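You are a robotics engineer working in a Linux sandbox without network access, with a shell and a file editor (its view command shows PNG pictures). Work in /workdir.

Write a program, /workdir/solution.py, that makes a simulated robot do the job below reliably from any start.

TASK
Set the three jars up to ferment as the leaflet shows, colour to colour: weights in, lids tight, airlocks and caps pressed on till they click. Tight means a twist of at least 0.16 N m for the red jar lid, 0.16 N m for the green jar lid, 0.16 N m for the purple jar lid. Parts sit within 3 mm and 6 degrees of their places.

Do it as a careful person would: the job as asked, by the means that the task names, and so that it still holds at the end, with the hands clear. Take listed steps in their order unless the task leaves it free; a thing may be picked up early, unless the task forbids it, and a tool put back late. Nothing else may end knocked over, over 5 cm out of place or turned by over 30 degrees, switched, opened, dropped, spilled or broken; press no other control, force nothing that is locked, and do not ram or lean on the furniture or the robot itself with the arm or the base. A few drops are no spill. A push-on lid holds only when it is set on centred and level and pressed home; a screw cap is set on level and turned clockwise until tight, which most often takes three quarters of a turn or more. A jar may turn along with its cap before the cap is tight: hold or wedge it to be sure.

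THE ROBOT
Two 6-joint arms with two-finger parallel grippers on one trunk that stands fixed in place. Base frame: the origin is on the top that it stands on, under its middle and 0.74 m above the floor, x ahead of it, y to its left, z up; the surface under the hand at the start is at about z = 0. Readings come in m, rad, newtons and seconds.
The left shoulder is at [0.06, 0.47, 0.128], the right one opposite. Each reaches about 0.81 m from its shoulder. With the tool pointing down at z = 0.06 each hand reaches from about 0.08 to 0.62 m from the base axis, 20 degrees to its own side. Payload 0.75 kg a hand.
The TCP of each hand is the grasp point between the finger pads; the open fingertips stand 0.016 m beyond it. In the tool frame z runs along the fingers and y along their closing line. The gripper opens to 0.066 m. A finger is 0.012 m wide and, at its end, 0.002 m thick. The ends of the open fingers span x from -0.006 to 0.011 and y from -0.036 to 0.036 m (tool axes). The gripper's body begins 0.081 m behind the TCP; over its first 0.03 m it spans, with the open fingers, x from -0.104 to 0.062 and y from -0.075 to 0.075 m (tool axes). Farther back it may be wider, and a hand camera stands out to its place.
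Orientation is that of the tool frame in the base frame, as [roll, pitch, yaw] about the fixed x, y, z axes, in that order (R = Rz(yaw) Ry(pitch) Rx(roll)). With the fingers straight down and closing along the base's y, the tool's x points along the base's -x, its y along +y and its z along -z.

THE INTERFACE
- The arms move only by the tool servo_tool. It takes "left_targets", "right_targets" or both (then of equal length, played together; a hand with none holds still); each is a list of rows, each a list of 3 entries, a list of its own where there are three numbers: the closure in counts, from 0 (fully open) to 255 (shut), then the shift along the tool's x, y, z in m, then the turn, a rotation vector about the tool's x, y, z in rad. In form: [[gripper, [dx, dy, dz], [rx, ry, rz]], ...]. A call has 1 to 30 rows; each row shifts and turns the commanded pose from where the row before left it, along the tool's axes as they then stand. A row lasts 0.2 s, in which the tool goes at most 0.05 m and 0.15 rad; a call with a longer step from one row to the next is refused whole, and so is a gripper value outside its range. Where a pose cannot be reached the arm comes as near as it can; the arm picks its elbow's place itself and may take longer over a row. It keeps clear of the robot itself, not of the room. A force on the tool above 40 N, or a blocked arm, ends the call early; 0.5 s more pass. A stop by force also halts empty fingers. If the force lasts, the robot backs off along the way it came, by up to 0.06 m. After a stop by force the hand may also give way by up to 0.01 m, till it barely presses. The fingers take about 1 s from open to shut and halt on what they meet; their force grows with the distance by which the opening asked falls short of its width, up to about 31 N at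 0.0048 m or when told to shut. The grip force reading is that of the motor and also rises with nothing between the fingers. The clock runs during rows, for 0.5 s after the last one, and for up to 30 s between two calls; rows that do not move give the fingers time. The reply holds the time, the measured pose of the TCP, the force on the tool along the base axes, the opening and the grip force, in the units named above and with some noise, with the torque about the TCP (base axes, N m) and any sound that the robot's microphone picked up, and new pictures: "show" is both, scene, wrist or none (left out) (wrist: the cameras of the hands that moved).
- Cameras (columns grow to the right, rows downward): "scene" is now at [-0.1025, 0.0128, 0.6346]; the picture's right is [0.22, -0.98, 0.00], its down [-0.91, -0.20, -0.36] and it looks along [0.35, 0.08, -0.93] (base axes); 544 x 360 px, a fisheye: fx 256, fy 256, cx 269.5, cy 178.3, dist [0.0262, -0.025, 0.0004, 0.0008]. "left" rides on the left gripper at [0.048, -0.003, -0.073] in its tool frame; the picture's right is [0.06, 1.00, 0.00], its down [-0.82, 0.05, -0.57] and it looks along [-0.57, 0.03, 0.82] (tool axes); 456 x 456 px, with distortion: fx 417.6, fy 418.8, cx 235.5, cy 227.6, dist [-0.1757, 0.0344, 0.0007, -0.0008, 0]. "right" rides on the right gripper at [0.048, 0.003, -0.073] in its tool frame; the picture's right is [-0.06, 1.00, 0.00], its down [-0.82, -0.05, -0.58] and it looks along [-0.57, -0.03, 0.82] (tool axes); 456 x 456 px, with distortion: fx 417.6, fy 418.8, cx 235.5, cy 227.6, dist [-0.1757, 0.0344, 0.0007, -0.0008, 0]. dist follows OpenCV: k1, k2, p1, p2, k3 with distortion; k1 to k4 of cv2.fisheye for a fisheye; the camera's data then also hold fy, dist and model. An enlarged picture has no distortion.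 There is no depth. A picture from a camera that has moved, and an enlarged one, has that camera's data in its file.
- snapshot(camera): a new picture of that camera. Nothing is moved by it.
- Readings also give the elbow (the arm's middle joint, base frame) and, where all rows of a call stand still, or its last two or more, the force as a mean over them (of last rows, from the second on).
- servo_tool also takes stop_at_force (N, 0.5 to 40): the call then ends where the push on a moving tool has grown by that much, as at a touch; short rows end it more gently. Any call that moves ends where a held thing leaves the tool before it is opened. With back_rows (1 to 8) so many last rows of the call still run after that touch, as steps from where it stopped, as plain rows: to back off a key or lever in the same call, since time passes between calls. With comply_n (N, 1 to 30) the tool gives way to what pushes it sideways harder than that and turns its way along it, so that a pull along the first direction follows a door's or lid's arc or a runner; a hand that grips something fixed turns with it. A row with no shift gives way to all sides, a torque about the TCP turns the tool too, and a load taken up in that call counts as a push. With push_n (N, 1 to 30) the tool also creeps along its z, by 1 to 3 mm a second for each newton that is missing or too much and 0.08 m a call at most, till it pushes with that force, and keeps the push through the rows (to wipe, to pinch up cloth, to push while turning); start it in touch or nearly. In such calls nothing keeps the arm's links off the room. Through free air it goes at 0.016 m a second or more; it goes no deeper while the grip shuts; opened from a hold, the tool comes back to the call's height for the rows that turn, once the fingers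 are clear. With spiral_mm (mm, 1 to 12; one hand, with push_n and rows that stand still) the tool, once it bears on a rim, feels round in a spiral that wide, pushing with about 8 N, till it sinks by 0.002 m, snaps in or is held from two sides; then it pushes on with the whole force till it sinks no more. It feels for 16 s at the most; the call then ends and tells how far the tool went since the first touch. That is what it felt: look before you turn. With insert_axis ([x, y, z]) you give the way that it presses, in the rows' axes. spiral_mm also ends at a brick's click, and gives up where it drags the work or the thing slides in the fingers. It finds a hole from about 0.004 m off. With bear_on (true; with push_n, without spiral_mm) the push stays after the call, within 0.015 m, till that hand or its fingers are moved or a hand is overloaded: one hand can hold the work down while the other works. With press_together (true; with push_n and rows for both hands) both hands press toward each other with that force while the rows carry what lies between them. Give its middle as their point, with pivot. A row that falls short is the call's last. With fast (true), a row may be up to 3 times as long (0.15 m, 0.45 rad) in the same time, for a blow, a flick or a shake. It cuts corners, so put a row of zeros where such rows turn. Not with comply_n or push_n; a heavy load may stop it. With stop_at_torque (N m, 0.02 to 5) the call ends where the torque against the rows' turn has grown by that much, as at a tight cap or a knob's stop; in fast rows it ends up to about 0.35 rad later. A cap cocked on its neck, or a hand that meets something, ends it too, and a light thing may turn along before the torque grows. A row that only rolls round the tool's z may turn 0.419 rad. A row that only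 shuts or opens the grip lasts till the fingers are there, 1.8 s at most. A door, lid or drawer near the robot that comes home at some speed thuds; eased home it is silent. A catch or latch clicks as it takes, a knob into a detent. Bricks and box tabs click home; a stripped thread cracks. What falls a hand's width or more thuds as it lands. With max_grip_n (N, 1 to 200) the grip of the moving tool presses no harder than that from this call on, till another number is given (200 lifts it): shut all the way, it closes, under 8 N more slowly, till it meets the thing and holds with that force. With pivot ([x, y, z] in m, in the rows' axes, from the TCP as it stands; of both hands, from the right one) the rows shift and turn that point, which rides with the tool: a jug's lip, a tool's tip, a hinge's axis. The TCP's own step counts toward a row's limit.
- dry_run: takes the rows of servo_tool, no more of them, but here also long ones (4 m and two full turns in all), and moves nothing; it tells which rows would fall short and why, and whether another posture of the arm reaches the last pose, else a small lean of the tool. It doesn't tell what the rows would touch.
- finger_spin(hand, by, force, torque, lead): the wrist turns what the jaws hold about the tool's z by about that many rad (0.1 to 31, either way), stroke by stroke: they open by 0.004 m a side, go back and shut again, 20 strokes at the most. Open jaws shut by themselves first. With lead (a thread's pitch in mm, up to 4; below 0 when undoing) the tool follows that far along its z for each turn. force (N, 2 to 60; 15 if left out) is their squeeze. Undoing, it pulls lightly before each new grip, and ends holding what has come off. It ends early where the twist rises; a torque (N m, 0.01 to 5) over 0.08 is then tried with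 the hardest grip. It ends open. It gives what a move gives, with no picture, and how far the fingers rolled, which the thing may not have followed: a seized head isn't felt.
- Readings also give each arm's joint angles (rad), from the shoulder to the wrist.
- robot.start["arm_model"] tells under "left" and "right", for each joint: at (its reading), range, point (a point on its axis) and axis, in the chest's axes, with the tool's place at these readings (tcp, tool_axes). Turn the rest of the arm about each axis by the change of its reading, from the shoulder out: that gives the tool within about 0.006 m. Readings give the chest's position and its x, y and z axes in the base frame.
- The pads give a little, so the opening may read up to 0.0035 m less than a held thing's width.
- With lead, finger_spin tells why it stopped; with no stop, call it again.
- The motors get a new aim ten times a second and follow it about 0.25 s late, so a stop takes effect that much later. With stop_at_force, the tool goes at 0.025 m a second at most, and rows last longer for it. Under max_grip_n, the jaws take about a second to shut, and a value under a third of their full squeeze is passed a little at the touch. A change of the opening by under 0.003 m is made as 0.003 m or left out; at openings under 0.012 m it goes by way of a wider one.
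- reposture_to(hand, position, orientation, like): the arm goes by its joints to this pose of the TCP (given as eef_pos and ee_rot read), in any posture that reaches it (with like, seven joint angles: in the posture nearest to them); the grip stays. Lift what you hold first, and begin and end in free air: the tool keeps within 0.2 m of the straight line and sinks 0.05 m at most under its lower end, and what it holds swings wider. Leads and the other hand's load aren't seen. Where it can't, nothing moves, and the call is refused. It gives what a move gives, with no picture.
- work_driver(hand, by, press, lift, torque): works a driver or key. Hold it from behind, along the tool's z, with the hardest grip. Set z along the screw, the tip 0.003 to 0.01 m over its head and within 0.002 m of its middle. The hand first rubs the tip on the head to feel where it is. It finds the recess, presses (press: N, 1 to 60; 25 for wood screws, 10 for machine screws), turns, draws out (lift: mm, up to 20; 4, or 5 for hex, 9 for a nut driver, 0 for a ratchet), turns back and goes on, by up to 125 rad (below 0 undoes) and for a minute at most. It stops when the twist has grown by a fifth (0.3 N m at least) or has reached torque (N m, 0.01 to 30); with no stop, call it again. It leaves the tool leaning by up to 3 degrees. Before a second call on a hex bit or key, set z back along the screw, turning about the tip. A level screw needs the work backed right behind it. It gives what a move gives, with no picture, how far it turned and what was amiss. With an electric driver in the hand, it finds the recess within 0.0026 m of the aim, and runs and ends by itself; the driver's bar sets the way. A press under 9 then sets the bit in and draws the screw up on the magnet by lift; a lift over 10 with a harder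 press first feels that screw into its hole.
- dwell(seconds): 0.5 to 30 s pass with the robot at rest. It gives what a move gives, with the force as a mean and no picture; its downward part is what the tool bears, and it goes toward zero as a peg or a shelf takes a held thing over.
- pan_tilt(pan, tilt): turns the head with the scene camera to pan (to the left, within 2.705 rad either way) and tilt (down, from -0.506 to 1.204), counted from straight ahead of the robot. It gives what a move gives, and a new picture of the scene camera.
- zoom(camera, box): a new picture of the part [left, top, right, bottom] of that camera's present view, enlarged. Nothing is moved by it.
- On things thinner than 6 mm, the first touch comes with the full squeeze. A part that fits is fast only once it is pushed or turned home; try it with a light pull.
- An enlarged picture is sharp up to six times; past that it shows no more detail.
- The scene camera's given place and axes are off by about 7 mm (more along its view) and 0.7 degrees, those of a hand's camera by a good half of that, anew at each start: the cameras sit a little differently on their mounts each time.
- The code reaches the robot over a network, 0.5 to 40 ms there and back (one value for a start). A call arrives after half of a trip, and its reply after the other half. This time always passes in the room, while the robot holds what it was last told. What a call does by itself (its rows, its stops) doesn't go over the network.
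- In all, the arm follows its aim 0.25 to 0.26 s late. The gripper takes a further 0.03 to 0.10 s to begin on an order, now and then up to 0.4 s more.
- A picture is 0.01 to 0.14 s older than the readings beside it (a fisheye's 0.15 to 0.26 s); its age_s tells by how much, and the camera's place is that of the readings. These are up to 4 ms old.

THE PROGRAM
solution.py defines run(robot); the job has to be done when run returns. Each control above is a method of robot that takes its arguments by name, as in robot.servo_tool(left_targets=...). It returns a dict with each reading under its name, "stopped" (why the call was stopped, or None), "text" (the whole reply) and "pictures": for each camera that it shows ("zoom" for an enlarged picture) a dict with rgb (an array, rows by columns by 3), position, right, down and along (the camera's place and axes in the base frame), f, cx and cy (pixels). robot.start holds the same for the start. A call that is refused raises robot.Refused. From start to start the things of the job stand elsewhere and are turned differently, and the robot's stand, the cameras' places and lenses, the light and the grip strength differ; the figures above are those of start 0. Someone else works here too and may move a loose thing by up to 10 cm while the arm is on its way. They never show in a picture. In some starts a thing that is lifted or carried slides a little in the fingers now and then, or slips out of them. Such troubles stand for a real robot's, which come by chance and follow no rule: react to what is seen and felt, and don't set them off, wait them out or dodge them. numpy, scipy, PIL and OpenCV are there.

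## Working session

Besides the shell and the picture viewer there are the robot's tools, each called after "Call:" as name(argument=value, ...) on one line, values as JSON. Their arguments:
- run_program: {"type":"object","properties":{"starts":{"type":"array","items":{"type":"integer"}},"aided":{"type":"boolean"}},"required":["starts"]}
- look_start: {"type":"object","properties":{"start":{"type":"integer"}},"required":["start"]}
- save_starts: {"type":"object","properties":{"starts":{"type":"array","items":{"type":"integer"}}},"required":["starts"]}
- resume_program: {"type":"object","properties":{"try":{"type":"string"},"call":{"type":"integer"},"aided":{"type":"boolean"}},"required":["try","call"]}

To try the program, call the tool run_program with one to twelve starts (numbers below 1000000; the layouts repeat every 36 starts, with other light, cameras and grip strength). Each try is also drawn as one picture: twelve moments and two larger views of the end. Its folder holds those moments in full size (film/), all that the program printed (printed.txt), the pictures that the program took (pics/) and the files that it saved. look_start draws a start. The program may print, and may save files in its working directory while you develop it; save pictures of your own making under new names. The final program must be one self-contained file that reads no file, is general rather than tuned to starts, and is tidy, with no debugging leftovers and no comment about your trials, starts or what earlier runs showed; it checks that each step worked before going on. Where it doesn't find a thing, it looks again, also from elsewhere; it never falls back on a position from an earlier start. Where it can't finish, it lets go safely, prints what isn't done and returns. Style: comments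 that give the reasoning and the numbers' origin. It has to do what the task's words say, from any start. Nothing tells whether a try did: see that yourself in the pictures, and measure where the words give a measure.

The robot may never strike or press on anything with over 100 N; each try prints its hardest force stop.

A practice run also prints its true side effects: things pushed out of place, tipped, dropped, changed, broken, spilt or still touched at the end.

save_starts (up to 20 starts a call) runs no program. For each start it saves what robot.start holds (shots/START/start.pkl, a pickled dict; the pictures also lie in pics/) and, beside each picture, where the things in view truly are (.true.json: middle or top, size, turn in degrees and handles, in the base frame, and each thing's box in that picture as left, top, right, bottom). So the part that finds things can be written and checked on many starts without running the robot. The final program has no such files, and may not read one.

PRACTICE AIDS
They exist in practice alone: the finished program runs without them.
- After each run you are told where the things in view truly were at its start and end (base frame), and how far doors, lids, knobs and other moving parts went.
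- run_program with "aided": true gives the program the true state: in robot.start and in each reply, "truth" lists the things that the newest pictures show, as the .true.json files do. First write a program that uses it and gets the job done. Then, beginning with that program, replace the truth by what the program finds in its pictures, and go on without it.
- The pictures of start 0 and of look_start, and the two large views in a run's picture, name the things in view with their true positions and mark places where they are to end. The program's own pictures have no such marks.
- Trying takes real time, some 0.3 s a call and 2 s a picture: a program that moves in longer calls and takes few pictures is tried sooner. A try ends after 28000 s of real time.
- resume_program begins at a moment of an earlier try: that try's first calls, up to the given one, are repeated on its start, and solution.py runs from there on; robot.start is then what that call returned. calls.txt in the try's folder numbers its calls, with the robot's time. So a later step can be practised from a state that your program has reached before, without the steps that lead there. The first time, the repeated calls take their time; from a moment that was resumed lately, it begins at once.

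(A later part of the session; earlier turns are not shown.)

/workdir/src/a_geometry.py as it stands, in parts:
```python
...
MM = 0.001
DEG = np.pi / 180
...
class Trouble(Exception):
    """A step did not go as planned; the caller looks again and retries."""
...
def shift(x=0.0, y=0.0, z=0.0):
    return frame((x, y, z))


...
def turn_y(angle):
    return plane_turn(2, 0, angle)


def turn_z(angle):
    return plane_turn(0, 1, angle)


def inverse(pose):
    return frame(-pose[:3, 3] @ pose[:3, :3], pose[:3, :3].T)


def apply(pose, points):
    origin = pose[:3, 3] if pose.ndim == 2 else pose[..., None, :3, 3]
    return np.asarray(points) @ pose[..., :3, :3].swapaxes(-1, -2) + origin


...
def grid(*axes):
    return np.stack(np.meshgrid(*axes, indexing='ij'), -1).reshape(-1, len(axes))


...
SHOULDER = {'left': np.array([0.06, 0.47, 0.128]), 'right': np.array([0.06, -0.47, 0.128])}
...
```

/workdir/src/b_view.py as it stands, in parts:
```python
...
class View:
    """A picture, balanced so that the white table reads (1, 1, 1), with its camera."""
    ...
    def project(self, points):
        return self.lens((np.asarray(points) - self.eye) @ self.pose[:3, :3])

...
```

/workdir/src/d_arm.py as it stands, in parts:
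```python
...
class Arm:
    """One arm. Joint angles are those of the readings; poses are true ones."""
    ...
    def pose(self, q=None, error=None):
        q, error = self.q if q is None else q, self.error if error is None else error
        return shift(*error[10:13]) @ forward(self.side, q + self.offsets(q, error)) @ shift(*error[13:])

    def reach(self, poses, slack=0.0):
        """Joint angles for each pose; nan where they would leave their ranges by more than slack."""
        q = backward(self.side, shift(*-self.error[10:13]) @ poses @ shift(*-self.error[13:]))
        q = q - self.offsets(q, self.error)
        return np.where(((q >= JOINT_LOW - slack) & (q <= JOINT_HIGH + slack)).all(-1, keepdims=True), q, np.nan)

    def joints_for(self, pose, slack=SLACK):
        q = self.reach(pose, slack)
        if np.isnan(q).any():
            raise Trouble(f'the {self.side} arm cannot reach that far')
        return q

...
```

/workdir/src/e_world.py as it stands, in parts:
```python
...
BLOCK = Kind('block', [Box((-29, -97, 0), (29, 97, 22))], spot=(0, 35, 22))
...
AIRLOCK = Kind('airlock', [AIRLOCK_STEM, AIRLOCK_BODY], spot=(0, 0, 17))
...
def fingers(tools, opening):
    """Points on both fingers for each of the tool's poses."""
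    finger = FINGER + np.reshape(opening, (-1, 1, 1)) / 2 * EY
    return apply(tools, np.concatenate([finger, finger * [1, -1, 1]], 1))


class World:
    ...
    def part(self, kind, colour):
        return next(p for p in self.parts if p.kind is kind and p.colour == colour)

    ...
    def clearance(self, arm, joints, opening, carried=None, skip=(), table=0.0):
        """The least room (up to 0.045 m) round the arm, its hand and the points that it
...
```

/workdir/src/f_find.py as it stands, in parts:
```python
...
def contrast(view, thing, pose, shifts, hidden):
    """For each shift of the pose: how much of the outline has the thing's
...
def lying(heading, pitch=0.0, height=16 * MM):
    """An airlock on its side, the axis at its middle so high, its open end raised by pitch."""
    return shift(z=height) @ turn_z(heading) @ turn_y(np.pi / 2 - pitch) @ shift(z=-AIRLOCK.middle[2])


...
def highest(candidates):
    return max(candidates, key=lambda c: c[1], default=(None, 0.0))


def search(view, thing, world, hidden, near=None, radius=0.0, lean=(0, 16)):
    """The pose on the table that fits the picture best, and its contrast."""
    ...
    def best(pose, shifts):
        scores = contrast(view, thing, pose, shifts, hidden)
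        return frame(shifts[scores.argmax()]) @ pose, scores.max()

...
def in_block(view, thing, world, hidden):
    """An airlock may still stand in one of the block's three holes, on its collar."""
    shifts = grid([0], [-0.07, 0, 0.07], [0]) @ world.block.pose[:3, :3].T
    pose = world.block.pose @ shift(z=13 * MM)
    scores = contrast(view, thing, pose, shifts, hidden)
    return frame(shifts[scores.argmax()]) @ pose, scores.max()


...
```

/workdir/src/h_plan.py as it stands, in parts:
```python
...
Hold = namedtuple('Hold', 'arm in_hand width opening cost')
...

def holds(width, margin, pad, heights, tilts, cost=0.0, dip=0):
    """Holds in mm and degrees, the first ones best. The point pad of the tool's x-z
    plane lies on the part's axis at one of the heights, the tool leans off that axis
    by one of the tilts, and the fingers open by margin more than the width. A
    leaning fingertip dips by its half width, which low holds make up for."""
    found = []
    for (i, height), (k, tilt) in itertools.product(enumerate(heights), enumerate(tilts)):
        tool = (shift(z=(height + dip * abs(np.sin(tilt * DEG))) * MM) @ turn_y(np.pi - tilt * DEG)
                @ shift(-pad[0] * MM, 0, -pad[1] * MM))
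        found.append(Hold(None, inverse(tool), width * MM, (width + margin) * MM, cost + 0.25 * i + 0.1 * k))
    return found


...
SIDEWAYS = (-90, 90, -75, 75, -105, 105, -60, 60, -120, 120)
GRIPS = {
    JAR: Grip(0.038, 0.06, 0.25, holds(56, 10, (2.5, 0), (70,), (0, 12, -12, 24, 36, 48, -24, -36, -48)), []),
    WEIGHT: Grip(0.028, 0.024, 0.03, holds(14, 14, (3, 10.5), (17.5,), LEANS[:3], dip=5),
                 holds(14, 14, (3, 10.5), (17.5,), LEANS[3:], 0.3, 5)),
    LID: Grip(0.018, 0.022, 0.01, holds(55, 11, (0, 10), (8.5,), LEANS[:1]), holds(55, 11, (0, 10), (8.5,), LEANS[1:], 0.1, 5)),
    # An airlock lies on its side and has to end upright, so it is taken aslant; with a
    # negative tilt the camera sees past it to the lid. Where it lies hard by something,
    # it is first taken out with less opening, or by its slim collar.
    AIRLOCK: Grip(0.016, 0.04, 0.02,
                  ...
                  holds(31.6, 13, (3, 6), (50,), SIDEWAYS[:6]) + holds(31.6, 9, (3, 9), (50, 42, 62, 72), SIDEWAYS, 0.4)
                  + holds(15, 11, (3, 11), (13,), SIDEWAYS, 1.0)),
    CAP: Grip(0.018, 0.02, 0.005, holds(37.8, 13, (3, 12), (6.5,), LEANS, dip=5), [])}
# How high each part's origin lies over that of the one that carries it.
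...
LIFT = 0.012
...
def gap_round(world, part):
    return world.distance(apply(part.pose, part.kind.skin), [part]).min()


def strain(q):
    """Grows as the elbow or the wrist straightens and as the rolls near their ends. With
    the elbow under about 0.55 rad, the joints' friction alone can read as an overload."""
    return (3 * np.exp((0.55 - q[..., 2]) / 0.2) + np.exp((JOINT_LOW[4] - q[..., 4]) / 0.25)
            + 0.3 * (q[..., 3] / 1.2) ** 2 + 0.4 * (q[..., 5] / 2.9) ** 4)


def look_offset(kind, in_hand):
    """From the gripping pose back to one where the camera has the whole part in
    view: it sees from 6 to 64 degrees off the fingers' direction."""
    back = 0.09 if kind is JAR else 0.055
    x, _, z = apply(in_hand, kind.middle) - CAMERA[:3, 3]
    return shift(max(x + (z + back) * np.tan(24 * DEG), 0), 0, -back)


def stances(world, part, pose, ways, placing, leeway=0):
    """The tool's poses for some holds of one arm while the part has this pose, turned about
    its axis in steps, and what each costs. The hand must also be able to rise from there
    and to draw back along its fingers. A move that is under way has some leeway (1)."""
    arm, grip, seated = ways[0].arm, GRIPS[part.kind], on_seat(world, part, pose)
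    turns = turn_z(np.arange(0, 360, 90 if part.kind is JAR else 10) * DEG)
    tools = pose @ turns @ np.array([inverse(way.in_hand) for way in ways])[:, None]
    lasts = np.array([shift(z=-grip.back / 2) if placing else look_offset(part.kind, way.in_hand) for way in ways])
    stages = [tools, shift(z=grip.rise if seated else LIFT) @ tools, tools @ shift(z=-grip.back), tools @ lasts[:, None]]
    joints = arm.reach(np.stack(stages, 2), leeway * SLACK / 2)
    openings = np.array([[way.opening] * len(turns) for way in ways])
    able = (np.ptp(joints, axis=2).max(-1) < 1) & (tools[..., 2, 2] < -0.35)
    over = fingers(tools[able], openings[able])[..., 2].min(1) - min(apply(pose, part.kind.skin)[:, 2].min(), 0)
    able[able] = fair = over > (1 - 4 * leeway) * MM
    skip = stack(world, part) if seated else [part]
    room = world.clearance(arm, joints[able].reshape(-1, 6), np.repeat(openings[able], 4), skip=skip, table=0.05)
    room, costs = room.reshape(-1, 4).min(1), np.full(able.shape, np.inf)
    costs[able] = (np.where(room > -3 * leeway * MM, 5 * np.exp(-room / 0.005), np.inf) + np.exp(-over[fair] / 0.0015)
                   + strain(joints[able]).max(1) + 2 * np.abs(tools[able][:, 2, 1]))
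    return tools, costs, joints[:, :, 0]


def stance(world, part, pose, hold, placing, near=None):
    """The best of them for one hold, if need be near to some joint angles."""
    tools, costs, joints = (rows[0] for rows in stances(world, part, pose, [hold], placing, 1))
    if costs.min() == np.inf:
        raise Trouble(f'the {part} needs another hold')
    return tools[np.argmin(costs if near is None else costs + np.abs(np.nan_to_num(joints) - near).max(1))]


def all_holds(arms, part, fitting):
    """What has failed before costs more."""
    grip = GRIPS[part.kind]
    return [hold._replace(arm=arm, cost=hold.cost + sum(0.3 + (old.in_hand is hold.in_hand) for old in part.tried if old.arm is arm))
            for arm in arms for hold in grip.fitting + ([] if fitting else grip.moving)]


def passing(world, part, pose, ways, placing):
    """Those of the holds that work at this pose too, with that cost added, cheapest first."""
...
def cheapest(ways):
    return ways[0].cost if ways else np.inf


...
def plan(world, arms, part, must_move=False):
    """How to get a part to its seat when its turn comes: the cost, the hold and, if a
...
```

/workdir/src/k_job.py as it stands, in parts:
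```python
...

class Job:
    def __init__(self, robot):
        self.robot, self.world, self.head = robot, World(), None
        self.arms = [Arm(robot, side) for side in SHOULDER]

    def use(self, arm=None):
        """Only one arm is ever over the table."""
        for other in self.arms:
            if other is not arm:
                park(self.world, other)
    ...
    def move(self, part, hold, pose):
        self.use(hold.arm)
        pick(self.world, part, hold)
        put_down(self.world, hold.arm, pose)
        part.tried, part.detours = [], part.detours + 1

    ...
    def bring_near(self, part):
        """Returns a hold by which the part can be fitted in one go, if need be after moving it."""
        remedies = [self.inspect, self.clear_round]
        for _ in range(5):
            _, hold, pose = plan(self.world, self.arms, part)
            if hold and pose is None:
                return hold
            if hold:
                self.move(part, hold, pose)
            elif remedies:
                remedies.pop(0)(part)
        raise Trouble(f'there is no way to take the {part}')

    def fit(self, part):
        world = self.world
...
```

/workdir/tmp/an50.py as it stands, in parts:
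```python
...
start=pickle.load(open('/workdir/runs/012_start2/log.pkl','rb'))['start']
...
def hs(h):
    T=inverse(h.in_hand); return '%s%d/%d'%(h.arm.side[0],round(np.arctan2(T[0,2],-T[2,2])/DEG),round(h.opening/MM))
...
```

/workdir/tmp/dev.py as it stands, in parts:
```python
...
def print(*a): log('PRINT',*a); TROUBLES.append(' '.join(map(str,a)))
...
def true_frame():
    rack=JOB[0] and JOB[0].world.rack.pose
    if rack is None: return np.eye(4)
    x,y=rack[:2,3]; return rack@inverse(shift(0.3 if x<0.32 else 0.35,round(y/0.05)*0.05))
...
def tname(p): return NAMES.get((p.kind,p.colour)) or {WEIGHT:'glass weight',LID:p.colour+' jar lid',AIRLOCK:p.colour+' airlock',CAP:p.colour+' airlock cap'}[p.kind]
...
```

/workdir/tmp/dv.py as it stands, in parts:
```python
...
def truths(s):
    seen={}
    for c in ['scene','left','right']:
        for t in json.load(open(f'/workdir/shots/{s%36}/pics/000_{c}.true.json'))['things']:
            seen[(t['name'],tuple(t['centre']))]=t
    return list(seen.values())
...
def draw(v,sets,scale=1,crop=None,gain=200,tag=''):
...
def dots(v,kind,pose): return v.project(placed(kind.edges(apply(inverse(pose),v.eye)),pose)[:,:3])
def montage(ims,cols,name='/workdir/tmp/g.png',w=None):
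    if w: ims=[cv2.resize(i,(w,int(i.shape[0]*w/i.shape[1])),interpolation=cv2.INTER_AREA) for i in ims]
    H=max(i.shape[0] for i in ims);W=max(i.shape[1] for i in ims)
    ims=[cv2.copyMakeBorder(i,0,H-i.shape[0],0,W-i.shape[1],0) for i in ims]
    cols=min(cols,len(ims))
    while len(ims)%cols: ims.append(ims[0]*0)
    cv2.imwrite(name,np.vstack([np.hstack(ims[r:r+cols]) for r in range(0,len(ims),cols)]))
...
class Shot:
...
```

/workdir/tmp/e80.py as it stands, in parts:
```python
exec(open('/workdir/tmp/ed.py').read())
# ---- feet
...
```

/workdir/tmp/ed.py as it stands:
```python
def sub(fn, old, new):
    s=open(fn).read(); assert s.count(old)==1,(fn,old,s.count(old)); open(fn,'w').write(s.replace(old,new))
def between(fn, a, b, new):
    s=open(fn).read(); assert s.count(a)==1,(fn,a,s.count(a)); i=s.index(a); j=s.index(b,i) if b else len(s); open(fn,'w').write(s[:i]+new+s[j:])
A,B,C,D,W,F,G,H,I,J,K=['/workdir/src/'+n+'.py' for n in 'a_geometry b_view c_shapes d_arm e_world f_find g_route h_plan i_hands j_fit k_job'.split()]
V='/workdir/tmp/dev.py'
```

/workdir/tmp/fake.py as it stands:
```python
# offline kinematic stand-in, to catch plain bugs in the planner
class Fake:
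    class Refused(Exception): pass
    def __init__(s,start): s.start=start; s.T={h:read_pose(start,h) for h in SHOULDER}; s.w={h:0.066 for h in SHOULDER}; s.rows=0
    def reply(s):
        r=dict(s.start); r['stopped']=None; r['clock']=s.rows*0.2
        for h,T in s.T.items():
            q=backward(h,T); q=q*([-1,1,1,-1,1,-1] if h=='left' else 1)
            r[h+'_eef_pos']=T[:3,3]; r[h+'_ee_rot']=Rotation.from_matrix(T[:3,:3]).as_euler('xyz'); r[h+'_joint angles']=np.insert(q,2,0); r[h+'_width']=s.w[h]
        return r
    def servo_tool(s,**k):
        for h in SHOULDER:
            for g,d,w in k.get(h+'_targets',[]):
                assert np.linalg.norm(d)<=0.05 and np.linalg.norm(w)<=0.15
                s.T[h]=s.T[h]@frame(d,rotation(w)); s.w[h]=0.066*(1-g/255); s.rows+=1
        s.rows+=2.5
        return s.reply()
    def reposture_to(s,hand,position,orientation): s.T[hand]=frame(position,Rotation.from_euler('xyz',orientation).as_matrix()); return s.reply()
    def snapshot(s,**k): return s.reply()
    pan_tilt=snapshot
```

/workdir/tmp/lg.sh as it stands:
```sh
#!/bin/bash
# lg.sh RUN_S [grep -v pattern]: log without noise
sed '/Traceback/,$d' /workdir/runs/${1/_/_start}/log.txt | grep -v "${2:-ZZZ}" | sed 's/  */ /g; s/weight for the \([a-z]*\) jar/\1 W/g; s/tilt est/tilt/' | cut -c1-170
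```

```bash
cd /workdir && ls tmp/poses*.pkl | wc -l; grep -l "poses" tmp/*.py; python -c "
import json
for t in json.load(open('shots/10/pics/000_scene.true.json'))['things']: print(t)
" | cut -c1-260
```

```text
10
tmp/an19.py
tmp/an26.py
tmp/an31.py
tmp/an50.py
tmp/e70.py
{'name': 'jar of peppers', 'centre': [0.465, 0.169, 0.055], 'size': [0.056, 0.056, 0.11], 'yaw': -130.0, 'tilt': 0, 'foot_top_z': [0.0, 0.11], 'box': [268, 53, 293, 88]}
{'name': 'glass weight', 'centre': [0.441, 0.372, 0.012], 'size': [0.038, 0.038, 0.024], 'yaw': 169.0, 'tilt': 0, 'foot_top_z': [0.0, 0.024], 'box': [215, 69, 226, 80]}
{'name': 'jar of pickles', 'centre': [0.575, 0.55, 0.055], 'size': [0.056, 0.056, 0.11], 'yaw': -96.0, 'tilt': 0, 'foot_top_z': [0.0, 0.11], 'box': [177, 18, 206, 52]}
{'name': 'glass weight', 'centre': [0.398, 0.525, 0.012], 'size': [0.038, 0.038, 0.024], 'yaw': -127.0, 'tilt': 0, 'foot_top_z': [0.0, 0.024], 'box': [171, 71, 183, 82]}
{'name': 'jar of beets', 'centre': [0.26, 0.245, 0.055], 'size': [0.056, 0.056, 0.11], 'yaw': -2.0, 'tilt': 0, 'foot_top_z': [0.0, 0.11], 'box': [218, 96, 247, 135]}
{'name': 'glass weight', 'centre': [0.248, 0.13, 0.012], 'size': [0.038, 0.038, 0.024], 'yaw': -32.0, 'tilt': 0, 'foot_top_z': [0.0, 0.024], 'box': [264, 132, 279, 145]}
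{'name': 'red jar lid', 'centre': [0.303, -0.334, 0.011], 'size': [0.055, 0.055, 0.021], 'yaw': -111.0, 'tilt': 0, 'foot_top_z': [0.0, 0.021], 'box': [415, 159, 433, 177]}
{'name': 'red airlock', 'centre': [0.265, -0.097, 0.016], 'size': [0.032, 0.032, 0.081], 'yaw': 108.0, 'tilt': 90, 'foot_top_z': [0.0, 0.032], 'box': [336, 148, 367, 160]}
{'name': 'red airlock cap', 'centre': [0.127, -0.253, 0.007], 'size': [0.038, 0.038, 0.014], 'yaw': 77.0, 'tilt': 0, 'foot_top_z': [0.0, 0.014], 'box': [387, 209, 402, 225]}
{'name': 'green jar lid', 'centre': [0.412, -0.439, 0.011], 'size': [0.055, 0.055, 0.021], 'yaw': -27.0, 'tilt': 0, 'foot_top_z': [0.0, 0.021], 'box': [442, 139, 458, 157]}
{'name': 'green airlock', 'centre': [0.343, -0.191, 0.016], 'size': [0.032, 0.032, 0.081], 'yaw': 96.0, 'tilt': 90, 'foot_top_z': [0.0, 0.032], 'box': [372, 134, 400, 149]}
{'name': 'green airlock cap', 'centre': [0.487, 0.026, 0.007], 'size': [0.038, 0.038, 0.014], 'yaw': 164.0, 'tilt': 0, 'foot_top_z': [0.0, 0.014], 'box': [317, 82, 330, 94]}
{'name': 'purple jar lid', 'centre': [0.165, 0.087, 0.011], 'size': [0.055, 0.055, 0.021], 'yaw': 6.0, 'tilt': 0, 'foot_top_z': [0.0, 0.021], 'box': [267, 158, 288, 178]}
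{'name': 'purple airlock', 'centre': [0.413, 0.048, 0.016], 'size': [0.032, 0.032, 0.081], 'yaw': -101.0, 'tilt': 90, 'foot_top_z': [0.0, 0.032], 'box': [299, 90, 323, 103]}
{'name': 'purple airlock cap', 'centre': [0.235, -0.251, 0.007], 'size': [0.038, 0.038, 0.014], 'yaw': -116.0, 'tilt': 0, 'foot_top_z': [0.0, 0.014], 'box': [392, 173, 405, 188]}
{'name': 'airlock block', 'centre': [0.433, -0.211, 0.011], 'size': [0.194, 0.058, 0.022], 'yaw': -56.0, 'tilt': 0, 'foot_top_z': [0.0, 0.022], 'box': [361, 102, 421, 140]}
```

```bash
cd /workdir && cat > tmp/an75.py <<'E'
exec(open('/workdir/tmp/an50.py').read().split("if __name__")[0])
def true_world(s):
    w=World(); T=truths(s); used=[]
    for t in T:
        if t['name']=='airlock block': w.block.pose=shift(*t['centre'][:2])@turn_z((t['yaw']-90)*DEG)
    for p in w.parts:
        c=[t for t in T if t['name']==tname(p) and t not in used]
        if not c: continue
        t=max(c,key=lambda t:t['centre'][1]); used.append(t); x,y,z=t['centre']
        if p.kind is AIRLOCK and t['tilt']>45: p.pose=shift(x,y)@lying((t['yaw']+180)*DEG,(90-t['tilt'])*DEG,z)
        else: p.pose=shift(x,y,t['foot_top_z'][0])@turn_z(t['yaw']*DEG)
    g=sorted(glob.glob(f'/workdir/runs/03[0-9]_start{s}/s000.pkl'))
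    if g:
        o=Shot(g[-1]).world; F=inverse(true_frame(o.rack.pose)); w.rack.pose=F@o.rack.pose; w.leaflet.pose=F@o.leaflet.pose
    else:
        p=pickle.load(open(f'/workdir/shots/{s}/start.pkl','rb'))['pictures']['scene']; v=View(p)
        c=[(shift(x,y),contrast(v,w.rack,shift(x,y),grid(*[np.linspace(-.015,.015,5)]*2,[0]),v.hidden).max()) for x in (0.3,0.35) for y in np.arange(-0.1,0.11,0.05)]
        w.rack.pose=highest(c)[0]
    return w
if __name__=='__main__':
  for s in [int(a) for a in sys.argv[1:]] or range(36):
    w=true_world(s); r=Fake(start); arms=[Arm(r,x) for x in SHOULDER]; out=[]; t0=time.time()
    for p in w.parts:
        if p.pose is None: out.append(str(p)+' ?'); continue
        c,h,sp=plan(w,arms,p)
        if c>4: out.append(p.colour[0]+p.kind.name[0].upper()+':%.1f'%c+(hs(h) if h else '')+('' if sp is None else '>')+'(now %.1f)'%cheapest(passing(w,p,p.pose,all_holds(arms,p,False),False)))
    print(s,'R%.2f,%.2f'%tuple(w.rack.pose[:2,3]),'L' if w.leaflet.pose is not None else '-',' '.join(out),flush=True)
E
(python tmp/an75.py $(seq 0 17) > tmp/o1.txt 2>&1 &  python tmp/an75.py $(seq 18 35) > tmp/o2.txt 2>&1; wait); cat tmp/o1.txt tmp/o2.txt
```

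```text
0 R0.35,0.05 L rA:5.5r90/41>(now 3.0) pA:8.5r105/26>(now 6.4)
1 R0.35,0.10 L 
2 R0.35,-0.10 L rL:4.5r0/66(now 0.7) pA:4.4r-90/26>(now 2.6)
3 R0.35,0.05 L pA:6.4l90/26>(now 4.5)
4 R0.35,0.00 L 
5 R0.35,0.00 - 
6 R0.35,0.10 L 
7 R0.35,0.10 L 
8 R0.30,0.10 L 
9 R0.35,0.00 L gL:5.1r12/66>(now 0.7) pA:6.9l90/26>(now 5.0)
10 R0.35,0.10 L pA:inf(now inf)
11 R0.35,0.00 L gL:5.1l-24/66>(now 1.0)
12 R0.30,0.00 L 
13 R0.35,0.10 L 
14 R0.35,0.00 - 
15 R0.30,0.05 L 
16 R0.30,0.05 L 
17 R0.30,0.05 L rA:9.4l-60/41>(now 7.0)
18 R0.35,0.05 - 
19 R0.35,0.00 - 
20 R0.35,0.00 - gL:4.4r0/66(now 0.7)
21 R0.35,0.05 - 
22 R0.35,0.00 - gL:5.4r-24/66>(now 1.2)
23 R0.35,-0.10 - gA:6.0r-90/26>(now 4.2)
24 R0.35,0.10 L red lid ? pL:4.8r12/66>(now 1.3) pA:4.2r90/26>(now 2.0)
25 R0.30,-0.05 - pA:5.3r-90/41>(now 3.4)
26 R0.35,0.10 L pA:4.2r90/26>(now 2.3)
27 R0.35,0.10 - 
28 R0.30,-0.05 L 
29 R0.35,0.00 - 
30 R0.35,0.10 - rA:4.6r-90/26>(now 1.1)
31 R0.35,0.10 - 
32 R0.35,0.10 - gA:6.4r90/26>(now 4.2)
33 R0.35,0.10 - 
34 R0.35,0.10 L 
35 R0.35,0.05 - rA:5.2r105/41>(now 3.3)
```

```bash
cd /workdir && cat > tmp/e81.py <<'E'
exec(open('/workdir/tmp/ed.py').read())
between(H,'def holds(','LEANS = ','''def holds(width, margin, pad, heights, tilts, cost=0.0, dip=0, asides=(0,)):
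    """Holds in mm and degrees, the first ones best. The point pad of the tool's x-z
    plane lies on the part's axis at one of the heights, or one of the asides off it, the
    tool leans off that axis by one of the tilts, and the fingers open by margin more than
    the width. A leaning fingertip dips by its half width, which low holds make up for."""
    found = []
    for (i, height), (k, tilt), aside in itertools.product(enumerate(heights), enumerate(tilts), asides):
        tool = (shift(z=(height + dip * abs(np.sin(tilt * DEG))) * MM) @ turn_y(np.pi - tilt * DEG)
                @ shift(-pad[0] * MM, aside * MM, -pad[1] * MM))
        found.append(Hold(None, inverse(tool), width * MM, (width + margin) * MM, cost + 0.25 * i + 0.1 * k))
    return found


''')
sub(H,'''    # it is first taken out with less opening, or by its slim collar.''','''    # it is first taken out with less opening, by its slim collar or, last, with one
    # finger so near that it may graze the airlock and roll it aside.''')
sub(H,'''                  + holds(15, 11, (3, 11), (13,), SIDEWAYS, 1.0)),''','''                  + holds(15, 11, (3, 11), (13,), SIDEWAYS, 1.0)
                  + holds(31.6, 8, (3, 11), (46, 72), SIDEWAYS[:6], 2.0, asides=(-3.5, 3.5))),''')
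E
python tmp/e81.py; cat > tmp/an76.py <<'E'
exec(open('/workdir/tmp/an75.py').read().split("if __name__")[0])
for s,c in ((10,'purple'),(0,'purple'),(0,'red'),(3,'purple'),(9,'purple'),(17,'red'),(23,'green'),(32,'green')):
    w=true_world(s); r=Fake(start); arms=[Arm(r,x) for x in SHOULDER]; p=w.part(AIRLOCK,c); t0=time.time()
    ways=passing(w,p,p.pose,all_holds(arms,p,False),False); out=[]
    for h in ways[:4]:
        tool=stance(w,p,p.pose,h,False); q=h.arm.joints_for(tool); room=w.clearance(h.arm,[q],h.opening,skip=[p],table=0.05)[0]
        out.append('%s h%d y%.1f c%.1f room %.1f roll %.0f low %.1f'%(hs(h),round(apply(inverse(h.in_hand),(0.003,0,0.01))[2]/MM),h.in_hand[1,3]/MM,h.cost,room/MM,np.arcsin(tool[2,1])/DEG,fingers(tool[None],h.opening)[...,2].min()/MM))
    print(s,c,'%.1fs'%(time.time()-t0),' | '.join(out))
E
python tmp/an76.py
```

```text
Traceback (most recent call last):
  File "/workdir/tmp/an76.py", line 1, in <module>
    exec(open('/workdir/tmp/an75.py').read().split("if __name__")[0])
    ~~~~^^^^^^^^^^^^^^^^^^^^^^^^^^^^^^^^^^^^^^^^^^^^^^^^^^^^^^^^^^^^^
  File "<string>", line 1
    exec(open('/workdir/tmp/an50.py').read().split("
                                                   ^
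SyntaxError: unterminated string literal (detected at line 1)
```

```bash
cd /workdir && sed -i '1s/.*/import sys; sys.path.insert(0,"\/workdir\/tmp"); from an75 import */' tmp/an76.py && python tmp/an76.py
```

```text
10 purple 0.6s 
0 purple 0.6s r120/26 h13 y0.0 c6.4 room 3.0 roll 30 low 1.5 | r105/26 h13 y0.0 c6.5 room 1.4 roll 20 low 4.5 | r-120/26 h13 y0.0 c7.3 room 2.2 roll -30 low 1.5 | r-105/26 h13 y0.0 c8.5 room 1.1 roll -20 low 4.5
0 red 0.4s r90/41 h72 y0.0 c3.0 room 7.0 roll -10 low 5.1 | r90/40 h72 y-3.5 c3.4 room 11.0 roll -10 low 6.6 | r105/41 h72 y0.0 c3.8 room 5.7 roll -10 low 3.6 | r105/40 h72 y-3.5 c4.0 room 9.2 roll -10 low 5.0
3 purple 1.0s l90/26 h13 y0.0 c4.5 room 4.2 roll 30 low 3.9 | r-90/26 h13 y0.0 c4.8 room 4.2 roll -30 low 3.9 | l75/26 h13 y0.0 c4.9 room 3.8 roll 30 low 2.5 | l-90/26 h13 y0.0 c4.9 room 5.0 roll -40 low 2.2
9 purple 1.0s r-90/26 h13 y0.0 c5.0 room 3.0 roll -30 low 3.9 | l90/26 h13 y0.0 c5.1 room 3.0 roll 30 low 3.9 | r-75/26 h13 y0.0 c5.4 room 3.1 roll -30 low 2.5 | l75/26 h13 y0.0 c5.5 room 3.1 roll 30 low 2.5
17 red 0.7s l-75/40 h72 y-3.5 c6.7 room 2.3 roll -10 low 5.0 | l-60/41 h72 y0.0 c7.0 room 3.9 roll -20 low -0.8 | l60/41 h71 y0.0 c7.8 room 0.0 roll 10 low 2.6 | l75/40 h72 y3.5 c10.6 room -0.4 roll 0 low 9.4
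23 green 0.8s r-90/26 h13 y0.0 c4.2 room 8.7 roll -40 low 2.2 | r90/26 h13 y0.0 c4.3 room 8.7 roll 40 low 2.2 | r60/41 h71 y0.0 c5.4 room 2.7 roll 10 low 2.6 | r-75/26 h13 y0.0 c5.4 room 8.5 roll -40 low 0.9
32 green 0.6s r90/26 h13 y0.0 c4.2 room 3.3 roll -10 low 8.4 | r-90/26 h13 y0.0 c4.2 room 3.3 roll 10 low 8.4 | r75/26 h13 y0.0 c4.7 room 3.6 roll -20 low 4.5 | r-75/26 h13 y0.0 c4.9 room 3.6 roll 20 low 4.5
```

```bash
cd /workdir && cat > tmp/an77.py <<'E'
import sys; sys.path.insert(0,"/workdir/tmp"); from an75 import *
w=true_world(10); r=Fake(start); arms=[Arm(r,x) for x in SHOULDER]; p=w.part(AIRLOCK,'purple')
print(gap_round(w,p)/MM, p.pose[:3,2])
res=[]
turns=turn_z(np.arange(0,360,10)*DEG)
for width,heights in ((31.6,(40,50,62,72,76)),(15,(13,)),(12.2,(20,))):
  for margin,pz,aside in itertools.product((4,8),(8,11,13),(0,-3,3)):
    for h in holds(width,margin,(3,pz),heights,SIDEWAYS,asides=(aside*margin/6,)):
        tools=p.pose@turns@inverse(h.in_hand); tools=tools[tools[:,2,2]<-0.35]
        for a in arms:
            q=a.reach(tools); ok=~np.isnan(q).any(1)
            if not ok.any(): continue
            low=fingers(tools[ok],h.opening)[...,2].min(1); room=w.clearance(a,q[ok],h.opening,skip=[p],table=0.05)
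            room=np.where(low>0.001,room,-1); i=room.argmax()
            res.append((room[i]/MM,a.side,width,margin,pz,aside,round(apply(inverse(h.in_hand),(0.003,0,pz*MM))[2]/MM),hs(h._replace(arm=a)),round(np.arcsin(tools[ok][i][2,1])/DEG),round(low[i]/MM,1),strain(q[ok][i]).round(1)))
for x in sorted(res,key=lambda r:-r[0])[:25]: print(x)
print()
for x in [x for x in sorted(res,key=lambda r:-r[0]) if x[2]>30][:8]: print(x)
E
python tmp/an77.py
```

```text
2.8648668739506693 [0.19 0.98 0.  ]
(np.float64(4.649866165185493), 'left', 12.2, 8, 13, 3, 20, 'l-75/20', -20, np.float64(5.9), np.float64(3.4))
(np.float64(4.649866165185437), 'left', 12.2, 4, 13, 3, 20, 'l-75/16', -20, np.float64(7.3), np.float64(3.0))
(np.float64(4.2318392977868795), 'right', 12.2, 4, 13, -3, 20, 'r120/16', 40, np.float64(3.2), np.float64(1.3))
(np.float64(3.6758447648849026), 'left', 12.2, 8, 11, 3, 20, 'l-75/20', -20, np.float64(4.1), np.float64(3.2))
(np.float64(3.6758447648848023), 'left', 12.2, 4, 11, 3, 20, 'l-75/16', -20, np.float64(5.4), np.float64(2.8))
(np.float64(3.4577190772430293), 'left', 15, 4, 13, 3, 13, 'l-60/19', -30, np.float64(3.7), np.float64(1.8))
(np.float64(3.457719077242974), 'left', 15, 8, 13, 3, 13, 'l-60/23', -30, np.float64(1.7), np.float64(2.0))
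(np.float64(3.329762700960817), 'right', 12.2, 4, 11, -3, 20, 'r120/16', 40, np.float64(1.9), np.float64(1.3))
(np.float64(3.146454551290881), 'right', 12.2, 4, 13, 3, 20, 'r-120/16', -40, np.float64(3.2), np.float64(1.2))
(np.float64(2.805010523888221), 'left', 12.2, 4, 13, 0, 20, 'l-75/16', -20, np.float64(7.9), np.float64(2.6))
(np.float64(2.727899199597719), 'right', 12.2, 4, 13, 0, 20, 'r120/16', 40, np.float64(4.5), np.float64(1.3))
(np.float64(2.606631291046434), 'left', 12.2, 4, 8, 3, 20, 'l-60/16', -20, np.float64(1.9), np.float64(0.5))
(np.float64(2.437672570875529), 'left', 12.2, 4, 8, 3, 20, 'l-75/16', -20, np.float64(2.7), np.float64(2.6))
(np.float64(2.437672570875418), 'left', 12.2, 8, 8, 3, 20, 'l-75/20', -20, np.float64(1.4), np.float64(3.0))
(np.float64(2.416796003955404), 'left', 15, 4, 11, 3, 13, 'l-60/19', -30, np.float64(2.2), np.float64(1.8))
(np.float64(2.2443779544648184), 'right', 12.2, 4, 11, 3, 20, 'r-120/16', -40, np.float64(1.9), np.float64(1.2))
(np.float64(2.1983961792234927), 'left', 15, 8, 11, 3, 13, 'l-60/23', -20, np.float64(2.5), np.float64(0.6))
(np.float64(2.0576478519458012), 'left', 12.2, 4, 11, 0, 20, 'l-75/16', -20, np.float64(6.1), np.float64(2.5))
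(np.float64(2.0228042486416657), 'left', 15, 4, 13, 3, 13, 'l-75/19', -20, np.float64(6.8), np.float64(4.3))
(np.float64(2.0228042486416657), 'left', 15, 8, 13, 3, 13, 'l-75/23', -20, np.float64(5.4), np.float64(5.2))
(np.float64(1.8434182614186638), 'right', 15, 4, 13, -3, 13, 'r120/19', 40, np.float64(2.3), np.float64(1.0))
(np.float64(1.8258226027716011), 'right', 12.2, 4, 11, 0, 20, 'r120/16', 40, np.float64(3.2), np.float64(1.3))
(np.float64(1.7768441998163367), 'right', 12.2, 4, 13, 0, 20, 'r-120/16', -40, np.float64(4.5), np.float64(1.2))
(np.float64(1.7574909214207595), 'left', 15, 4, 13, 0, 13, 'l-60/19', -30, np.float64(4.7), np.float64(1.7))
(np.float64(1.275441576699135), 'left', 15, 8, 11, 3, 13, 'l-75/23', -20, np.float64(3.6), np.float64(4.9))

(np.float64(0.6792234942477743), 'left', 31.6, 4, 11, 3, 50, 'l-75/36', -20, np.float64(2.1), np.float64(1.0))
(np.float64(0.38984213455924704), 'right', 31.6, 4, 13, -3, 76, 'r120/36', 20, np.float64(2.6), np.float64(4.3))
(np.float64(0.38984213455919153), 'right', 31.6, 8, 13, -3, 76, 'r120/40', 20, np.float64(1.3), np.float64(4.8))
(np.float64(0.0835839097399751), 'left', 31.6, 4, 13, 3, 50, 'l-75/36', -20, np.float64(3.9), np.float64(1.0))
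(np.float64(-0.04694159723055147), 'right', 31.6, 4, 13, -3, 72, 'r120/36', 20, np.float64(2.6), np.float64(3.1))
(np.float64(-0.04694159723060698), 'right', 31.6, 8, 13, -3, 72, 'r120/40', 20, np.float64(1.3), np.float64(3.3))
(np.float64(-0.07448256065327452), 'left', 31.6, 4, 13, 0, 50, 'l-75/36', -20, np.float64(4.6), np.float64(0.9))
(np.float64(-0.1377168731215156), 'left', 31.6, 4, 13, 3, 40, 'l-75/36', -20, np.float64(3.9), np.float64(1.4))
```

```bash
cd /workdir && cat > tmp/e82.py <<'E'
exec(open('/workdir/tmp/ed.py').read())
sub(H,'''                  + holds(31.6, 8, (3, 11), (46, 72), SIDEWAYS[:6], 2.0, asides=(-3.5, 3.5))),''',
'''                  + holds(31.6, 8, (3, 11), (72,), SIDEWAYS[:6], 2.2, asides=(-3.5, 3.5))
                  + holds(15, 9, (3, 12), (14,), SIDEWAYS, 2.2, asides=(-3, 3))),''')
sub(H,'''    and to draw back along its fingers. A move that is under way has some leeway (1)."""''','''    and to draw back along its fingers. Touching something costs much, but is not ruled out,
    since the soft arm slides past. A move that is under way has more leeway (1)."""''')
sub(H,"room > -3 * leeway * MM","room > -(2 + 2.5 * leeway) * MM")
between(K,'        remedies = [self.inspect','        raise Trouble(f\'there is no way to take the {part}\')\n\n    def fit','''        remedies = [self.inspect, self.clear_round]
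        for _ in range(6):
            cost, hold, pose = plan(self.world, self.arms, part)
            if cost > AWKWARD and remedies:
                remedies.pop(0)(part)
            elif pose is not None:
                self.move(part, hold, pose)
            elif hold:
                return hold
''')
sub(K,'''class Job:
''','''# The cost of a plan in which a finger has no room to spare.
AWKWARD = 9


class Job:
''')
E
python tmp/e82.py; python tmp/an76.py; (python tmp/an75.py $(seq 0 17) > tmp/o1.txt 2>&1 &  python tmp/an75.py $(seq 18 35) > tmp/o2.txt 2>&1; wait); cat tmp/o1.txt tmp/o2.txt | grep ":"
```

```text
10 purple 0.6s 
0 purple 0.6s r105/24 h13 y3.0 c5.7 room 5.3 roll 20 low 4.7 | r120/26 h13 y0.0 c6.4 room 3.0 roll 30 low 1.5 | r105/26 h13 y0.0 c6.5 room 1.4 roll 20 low 4.5 | r90/24 h14 y3.0 c6.6 room 3.0 roll 10 low 9.0
0 red 0.4s r90/41 h72 y0.0 c3.0 room 7.0 roll -10 low 5.1 | r90/40 h72 y-3.5 c3.4 room 11.0 roll -10 low 6.6 | r105/41 h72 y0.0 c3.8 room 5.7 roll -10 low 3.6 | r105/40 h72 y-3.5 c4.0 room 9.2 roll -10 low 5.0
3 purple 1.0s l90/26 h13 y0.0 c4.5 room 4.2 roll 30 low 3.9 | l90/24 h14 y3.0 c4.5 room 6.3 roll 20 low 6.3 | r-90/24 h14 y-3.0 c4.8 room 8.2 roll -30 low 3.8 | r-90/26 h13 y0.0 c4.8 room 4.2 roll -30 low 3.9
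9 purple 0.9s r-90/24 h14 y-3.0 c4.7 room 7.0 roll -30 low 3.8 | l90/24 h14 y3.0 c4.8 room 7.0 roll 30 low 3.8 | r-75/24 h15 y-3.0 c4.9 room 5.7 roll -20 low 4.7 | r-90/26 h13 y0.0 c5.0 room 3.0 roll -30 low 3.9
17 red 0.7s l-75/40 h72 y-3.5 c6.6 room 2.3 roll -10 low 5.0 | l-60/41 h72 y0.0 c7.0 room 3.9 roll -20 low -0.8 | l60/41 h71 y0.0 c7.8 room 0.0 roll 10 low 2.6 | l-75/41 h72 y0.0 c8.1 room -0.7 roll -10 low 3.6
23 green 0.7s r-90/26 h13 y0.0 c4.2 room 8.7 roll -40 low 2.2 | r90/26 h13 y0.0 c4.3 room 8.7 roll 40 low 2.2 | r-90/24 h14 y-3.0 c4.6 room 9.4 roll -40 low 1.7 | r90/24 h14 y3.0 c4.7 room 9.9 roll 40 low 1.7
32 green 0.6s r90/24 h14 y-3.0 c4.1 room 6.9 roll -10 low 9.0 | r-90/24 h14 y3.0 c4.1 room 6.9 roll 10 low 9.0 | r90/26 h13 y0.0 c4.2 room 3.3 roll -10 low 8.4 | r-90/26 h13 y0.0 c4.2 room 3.3 roll 10 low 8.4
0 R0.35,0.05 L rA:5.5r90/41>(now 3.0) pA:7.6r105/24>(now 5.7)
2 R0.35,-0.10 L rL:4.5r0/66(now 0.7) pA:4.4r-90/26>(now 2.6)
3 R0.35,0.05 L pA:6.4l90/26>(now 4.5)
9 R0.35,0.00 L gL:5.1r12/66>(now 0.7) pA:6.6l90/24>(now 4.7)
10 R0.35,0.10 L pA:inf(now inf)
11 R0.35,0.00 L gL:5.1l-24/66>(now 1.0)
17 R0.30,0.05 L rA:8.7l-75/40>(now 6.6)
20 R0.35,0.00 - gL:4.4r0/66(now 0.7)
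22 R0.35,0.00 - gL:5.4r-24/66>(now 1.2)
23 R0.35,-0.10 - gA:6.0r-90/26>(now 4.2)
24 R0.35,0.10 L red lid ? pL:4.8r12/66>(now 1.3) pA:4.2r90/26>(now 2.0)
25 R0.30,-0.05 - pA:5.3r-90/41>(now 3.4)
26 R0.35,0.10 L pA:4.2r90/26>(now 2.3)
30 R0.35,0.10 - rA:4.6r-90/26>(now 1.1)
32 R0.35,0.10 - gA:6.2r90/24>(now 4.1)
35 R0.35,0.05 - rA:5.2r105/41>(now 3.3)
```

```bash
cd /workdir && for s in 4 34 9; do echo == $s; tmp/lg.sh 035_$s reply | grep -B4 -A6 "PRINT [a-z]* [a-z]*:" | cut -c1-200; done
```

```text
== 4
 BAD red cap (0.00) no pose true [ 217.9 -227.9 7. ]
[37 74] calibrated left [2. 2. 4. 5. 2. 2. 3. 2. 2. 3. 2. 3.] err [-1. 0.3 -0.4 3. 0.1 1.1 -0. 0. 0.2 -0.1] [-7.3 0.8 0.6 -1.1 0.1 1.4] mount [ 0.2 -2.5 -1.7]
[63 132] calibrated right [ 3. 4. 1. inf 4. 2. 2. 4. 2. 1. 2. 1.] err [ 0.3 0.3 0.1 -1.6 0.7 0.1 -0. -0.2 -0.1 0.3] [-10.2 2.8 -2.8 -0.5 0.5 0.7] mount [-4.5 0.2 8.5]
[68 149] sight LOST red airlock at [588.9 133.9 16. ] true-est [-177.7 -187.2 0. ] tilt 90 true 90 s2
[68 149] PRINT red airlock: the red airlock is not where it was
[75 171] sight green airlock chg [-8.5 5.1 12.5] at [ 229.4 -214.8 28.6] true-est [-0.4 -0.1 1.4] tilt 89 true 90 s4
[79 186] sight purple airlock chg [-0.8 0.5 -1.6] at [ 151. -188. 14.4] true-est [ 0. -0.9 1.6] tilt 90 true 90 s6
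[82 200] scan red cap None no pose in view: True s7
[85 209] scan red cap None no pose in view: True s8
[88 217] scan red cap None no pose in view: True s9
[88 217] ======== fit purple jar (state 88) cpu 33
--
[201 382] confirm red jar True [0.2 0.5 0.9] [0.8 0.2] at [342.5 106.9 65. ] true-est [0. 0. 0.] tilt 0 true 0 turned 0 s28
[201 382] detour red airlock to [ 300. -300. 16.]
[202 391] pick red airlock right tilt 120 open 26 h 12 cost 7.9 cpu 49
[207 402] sight red airlock chg [29. -8.8 0.1] at [410.3 -53.8 16.1] true-est [ 0.9 0.5 -0.1] tilt 90 true 90 s30
[207 402] PRINT red airlock: the red airlock needs another hold
[218 414] changed: jar of peppers [342.5 106.9 65. ] tilt 0 from [272.2 555. 55. ]
[218 414] survey 0.7s 12 of 13 s31 
 BAD red cap (0.00) no pose true [ 217.9 -227.9 7. ]
[218 414] ======== fit purple W (state 218) cpu 65
[226 414] survey 0.5s 12 of 13 s32 
 BAD red cap (0.00) no pose true [ 217.9 -227.9 7. ]
== 34
 BAD red airlock (0.73) at [ 423.6 -133.8 16. ] true-est [-32.6 8.1 38. ] tilt 90 true 0 true [ 391. -125.7 54. ]
[37 72] calibrated left [2. 4. 3. 3. 3. 2. 6. 6. 4. 3. 1. 3.] err [-0.4 0.4 -0.4 -1.3 -1.3 1.6 -0. 0. 0. -0.2] [-9.4 -4.5 -0.2 -2.4 -0.4 0.6] mount [-2.9 1.3 2.1]
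[64 136] calibrated right [2. 1. 1. 1. 1. 2. 2. 1. 1. 1. 4. 4.] err [-0.4 0.2 0.1 -0.7 -0.7 0.3 -0. 0.1 0.1 0. ] [-13.9 -7.4 1.6 -0.7 -0.4 2.5] mount [2.8 2.6 3.1]
[69 152] sight LOST red airlock at [ 423.6 -133.8 16. ] true-est [-32.6 8.1 38. ] tilt 90 true 0 s2
[69 152] PRINT red airlock: the red airlock is not where it was
[70 157] ======== fit purple jar (state 70) cpu 26
[79 170] survey 1.0s 16 of 16 s3 
 BAD red airlock (0.72) at [ 423.4 -133.8 16. ] true-est [-32.4 8.1 38. ] tilt 90 true 0 true [ 391. -125.7 54. ]
[79 170] pick purple jar left tilt 12 open 66 h 62 cost 0.6 cpu 28
[81 175] sight purple jar chg [-0.5 -3. -0.3] at [344.8 562.4 54.7] true-est [-1.5 -0.6 0.3] tilt 0 true 0 jar:1 s4
[88 185] hold purple jar w=55.7 sc 0.67 chg [-1.3 0.4 -1.5] [-0.2 0.3 -0.2] at [346.5 562.4 70.4] true-est [-2.2 1.4 -0.4] tilt 0 true 0 s5
--
 BAD purple cap (0.00) at [435.4 -5.2 7. ] true-est [ 0.9 -1. -0. ] tilt 0 true 0 true [436.3 -6.2 7. ]
[599 1029] detour red airlock to [220. 0. 16.]
[599 1029] pick red airlock right tilt 90 open 41 h 62 cost 1.8 cpu 95
[603 1042] sight LOST red airlock at [ 423.4 -133.8 16. ] true-est [-33.6 -9.9 37. ] tilt 90 true 30 s75
[603 1042] PRINT red airlock: the red airlock is not where it was
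[613 1054] changed: red airlock [ 384.4 -182.7 38. ] tilt 90 from [ 391. -125.7 54. ]
[613 1054] survey 2.3s 5 of 6 s76 
 BAD red airlock (0.95) at [ 401.7 -187.8 16. ] true-est [-17.3 5.1 22. ] tilt 90 true 90 true [ 384.4 -182.7 38. ]
 BAD purple cap (0.00) at [435.4 -5.2 7. ] true-est [ 0.9 -1. -0. ] tilt 0 true 0 true [436.3 -6.2 7. ]
[618 1075] sight red airlock chg [-16.5 4.5 22. ] at [ 385.2 -183.3 38. ] true-est [-0.8 0.6 0. ] tilt 90 true 90 block:1 s78
[618 1075] detour red airlock to [180. 0. 16.]
== 9
[118 236] changed: jar of beets [ 349.9 -105.9 65. ] tilt 0 from [429. 381.7 55. ]
[118 236] survey 0.1s 15 of 15 
[118 236] pick green jar left tilt 12 open 66 h 62 cost 0.5 cpu 31
[120 243] sight LOST green jar at [ 88.3 168.9 55. ] true-est [28.2 91.1 -0. ] tilt 1 true 0 s10
[120 243] PRINT green jar: the green jar is not where it was
[130 249] changed: jar of pickles [116.5 260. 55. ] tilt 0 from [ 87.1 168.2 55. ]
[130 249] survey 0.8s 15 of 15 
[130 249] pick green jar left tilt 12 open 66 h 62 cost 0.5 cpu 33
[132 256] sight green jar chg [-0.1 -0.5 -0.8] at [117.5 260.9 54.3] true-est [-1. -0.9 0.7] tilt 0 true 0 s11
[138 266] hold green jar w=55.6 sc 0.73 chg [ 1. 0.7 -0.8] [-0.7 -0.6 -0.1] at [118.1 263. 67.4] true-est [-0.6 0. 0.6] tilt 1 true 0 s12
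[140 272] hold green jar w=55.6 sc 0.75 chg [ 0.7 -0.2 -0. ] [-0.1 0.6 0.1] at [349.9 1.4 99.9] true-est [0.5 0.7 0.1] tilt 1 true 1 s13
```

```bash
cd /workdir && cat > tmp/an78.py <<'E'
import sys; sys.path.insert(0,"/workdir/tmp"); from an75 import *
w=true_world(10); r=Fake(start); arms=[Arm(r,x) for x in SHOULDER]; p=w.part(AIRLOCK,'purple'); grip=GRIPS[AIRLOCK]
turns=turn_z(np.arange(0,360,10)*DEG); res=[]
for h in all_holds(arms,p,False):
    a=h.arm; tools=p.pose@turns@inverse(h.in_hand); tools=tools[tools[:,2,2]<-0.35]
    for tool in tools:
        st=np.array([tool,shift(z=LIFT)@tool,tool@shift(z=-grip.back),tool@look_offset(AIRLOCK,h.in_hand)]); q=a.reach(st)
        if np.isnan(q[0]).any() or fingers(tool[None],h.opening)[...,2].min()<0.001: continue
        room=w.clearance(a,np.nan_to_num(q),h.opening,skip=[p],table=0.05)
        if room[0]>-0.003: res.append((room[0],hs(h),round(apply(inverse(h.in_hand),(0.003,0,0.01))[2]/MM),round(np.arcsin(tool[2,1])/DEG),room/MM,np.isnan(q).any(1),np.ptp(q,axis=0).max().round(2),q[0]))
for x in sorted(res,key=lambda r:-r[0])[:12]: print(*x[1:])
for run in ('035_34',):
    s=Shot(run,0); v=s.view; w=s.world; p=w.part(AIRLOCK,'red'); print(in_block(v,p,w,v.hidden)[1],search(v,p,w,v.hidden)[1])
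    pose=in_block(v,p,w,v.hidden)[0]; print(contrast(v,p,pose,grid(*[np.linspace(-4,4,9)*MM]*2,[0]),v.hidden).reshape(9,9))
    c=v.project(p.middle); ims=[draw(v,[(dots(v,AIRLOCK,pose),(0,255,0)),(dots(v,BLOCK,w.block.pose),(255,0,0))],2,(*(c-130),*(c+130)))]
s=Shot('035_4',0); v=s.view; p=s.world.part(AIRLOCK,'red'); c=v.project(p.middle)
ims.append(draw(v,[(dots(v,AIRLOCK,p.pose),(0,255,0))],1,(*(c-260),*(c+260)))); print(p.score)
montage(ims,2)
E
python tmp/an78.py
```

```text
l-60/24 15 -30 [  1.85   1.85  -0.01 -15.58] [False False False False] 0.27 [-0.67  1.07  0.66 -0.7   1.61  0.99]
l-60/24 15 -20 [  1.49   1.81   0.85 -15.13] [False False False False] 0.15 [-0.69  0.9   0.93 -0.63  1.38  1.12]
l-75/24 15 -20 [ 0.46  1.14 45.   -1.57] [False False  True False] nan [-0.76  1.1   0.48 -0.41  1.7   0.93]
l-90/41 72 -20 [-1.45 -0.07 45.   45.  ] [False False  True  True] nan [-0.76  1.07  0.53 -0.19  1.84  0.98]
l-90/40 72 -20 [-1.78 45.   45.   45.  ] [False  True  True  True] nan [-0.76  1.1   0.46 -0.19  1.87  0.98]
l-60/24 15 -10 [ -1.83   0.18   3.66 -12.95] [False False False False] 0.13 [-0.72  0.78  1.14 -0.59  1.15  1.22]
l105/40 72 10 [-2.19  1.4  45.   45.  ] [False False  True  True] nan [-0.86  1.08  0.48  0.1   1.87 -2.2 ]
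r120/24 13 30 [-2.26 -0.98 15.54 26.22] [False False False False] 0.09 [ 0.72  0.92  0.94  0.76  1.22 -0.76]
l-60/26 14 -30 [ -2.26  -2.26   2.41 -17.63] [False False False False] 0.25 [-0.67  1.05  0.69 -0.7   1.6   1.  ]
l-90/40 72 -10 [-2.41  1.75 17.3  29.7 ] [False False False False] 0.23 [-0.79  0.88  0.86 -0.1   1.55  0.98]
l-75/24 15 -10 [-2.62  0.01 17.19 -0.9 ] [False False False False] 0.2 [-0.8   0.89  0.86 -0.32  1.39  1.  ]
l-60/26 14 -20 [ -2.65  -2.41   2.84 -15.03] [False False False False] 0.15 [-0.7   0.89  0.95 -0.64  1.37  1.13]
0.6996120759419034 0.7316763673184026
[[0.31 0.39 0.52 0.49 0.43 0.29 0.21 0.07 0.05]
 [0.53 0.66 0.73 0.7  0.57 0.33 0.2  0.1  0.04]
 [0.62 0.81 0.81 0.81 0.76 0.47 0.25 0.11 0.05]
 [0.66 0.81 0.84 0.82 0.79 0.57 0.32 0.16 0.07]
 [0.66 0.82 0.84 0.82 0.7  0.57 0.34 0.23 0.14]
 [0.67 0.81 0.84 0.82 0.62 0.43 0.27 0.2  0.15]
 [0.57 0.68 0.76 0.72 0.44 0.3  0.19 0.18 0.15]
 [0.34 0.38 0.43 0.47 0.35 0.22 0.16 0.13 0.14]
 [0.31 0.34 0.33 0.21 0.23 0.13 0.08 0.11 0.09]]
0.4710501474178273
```

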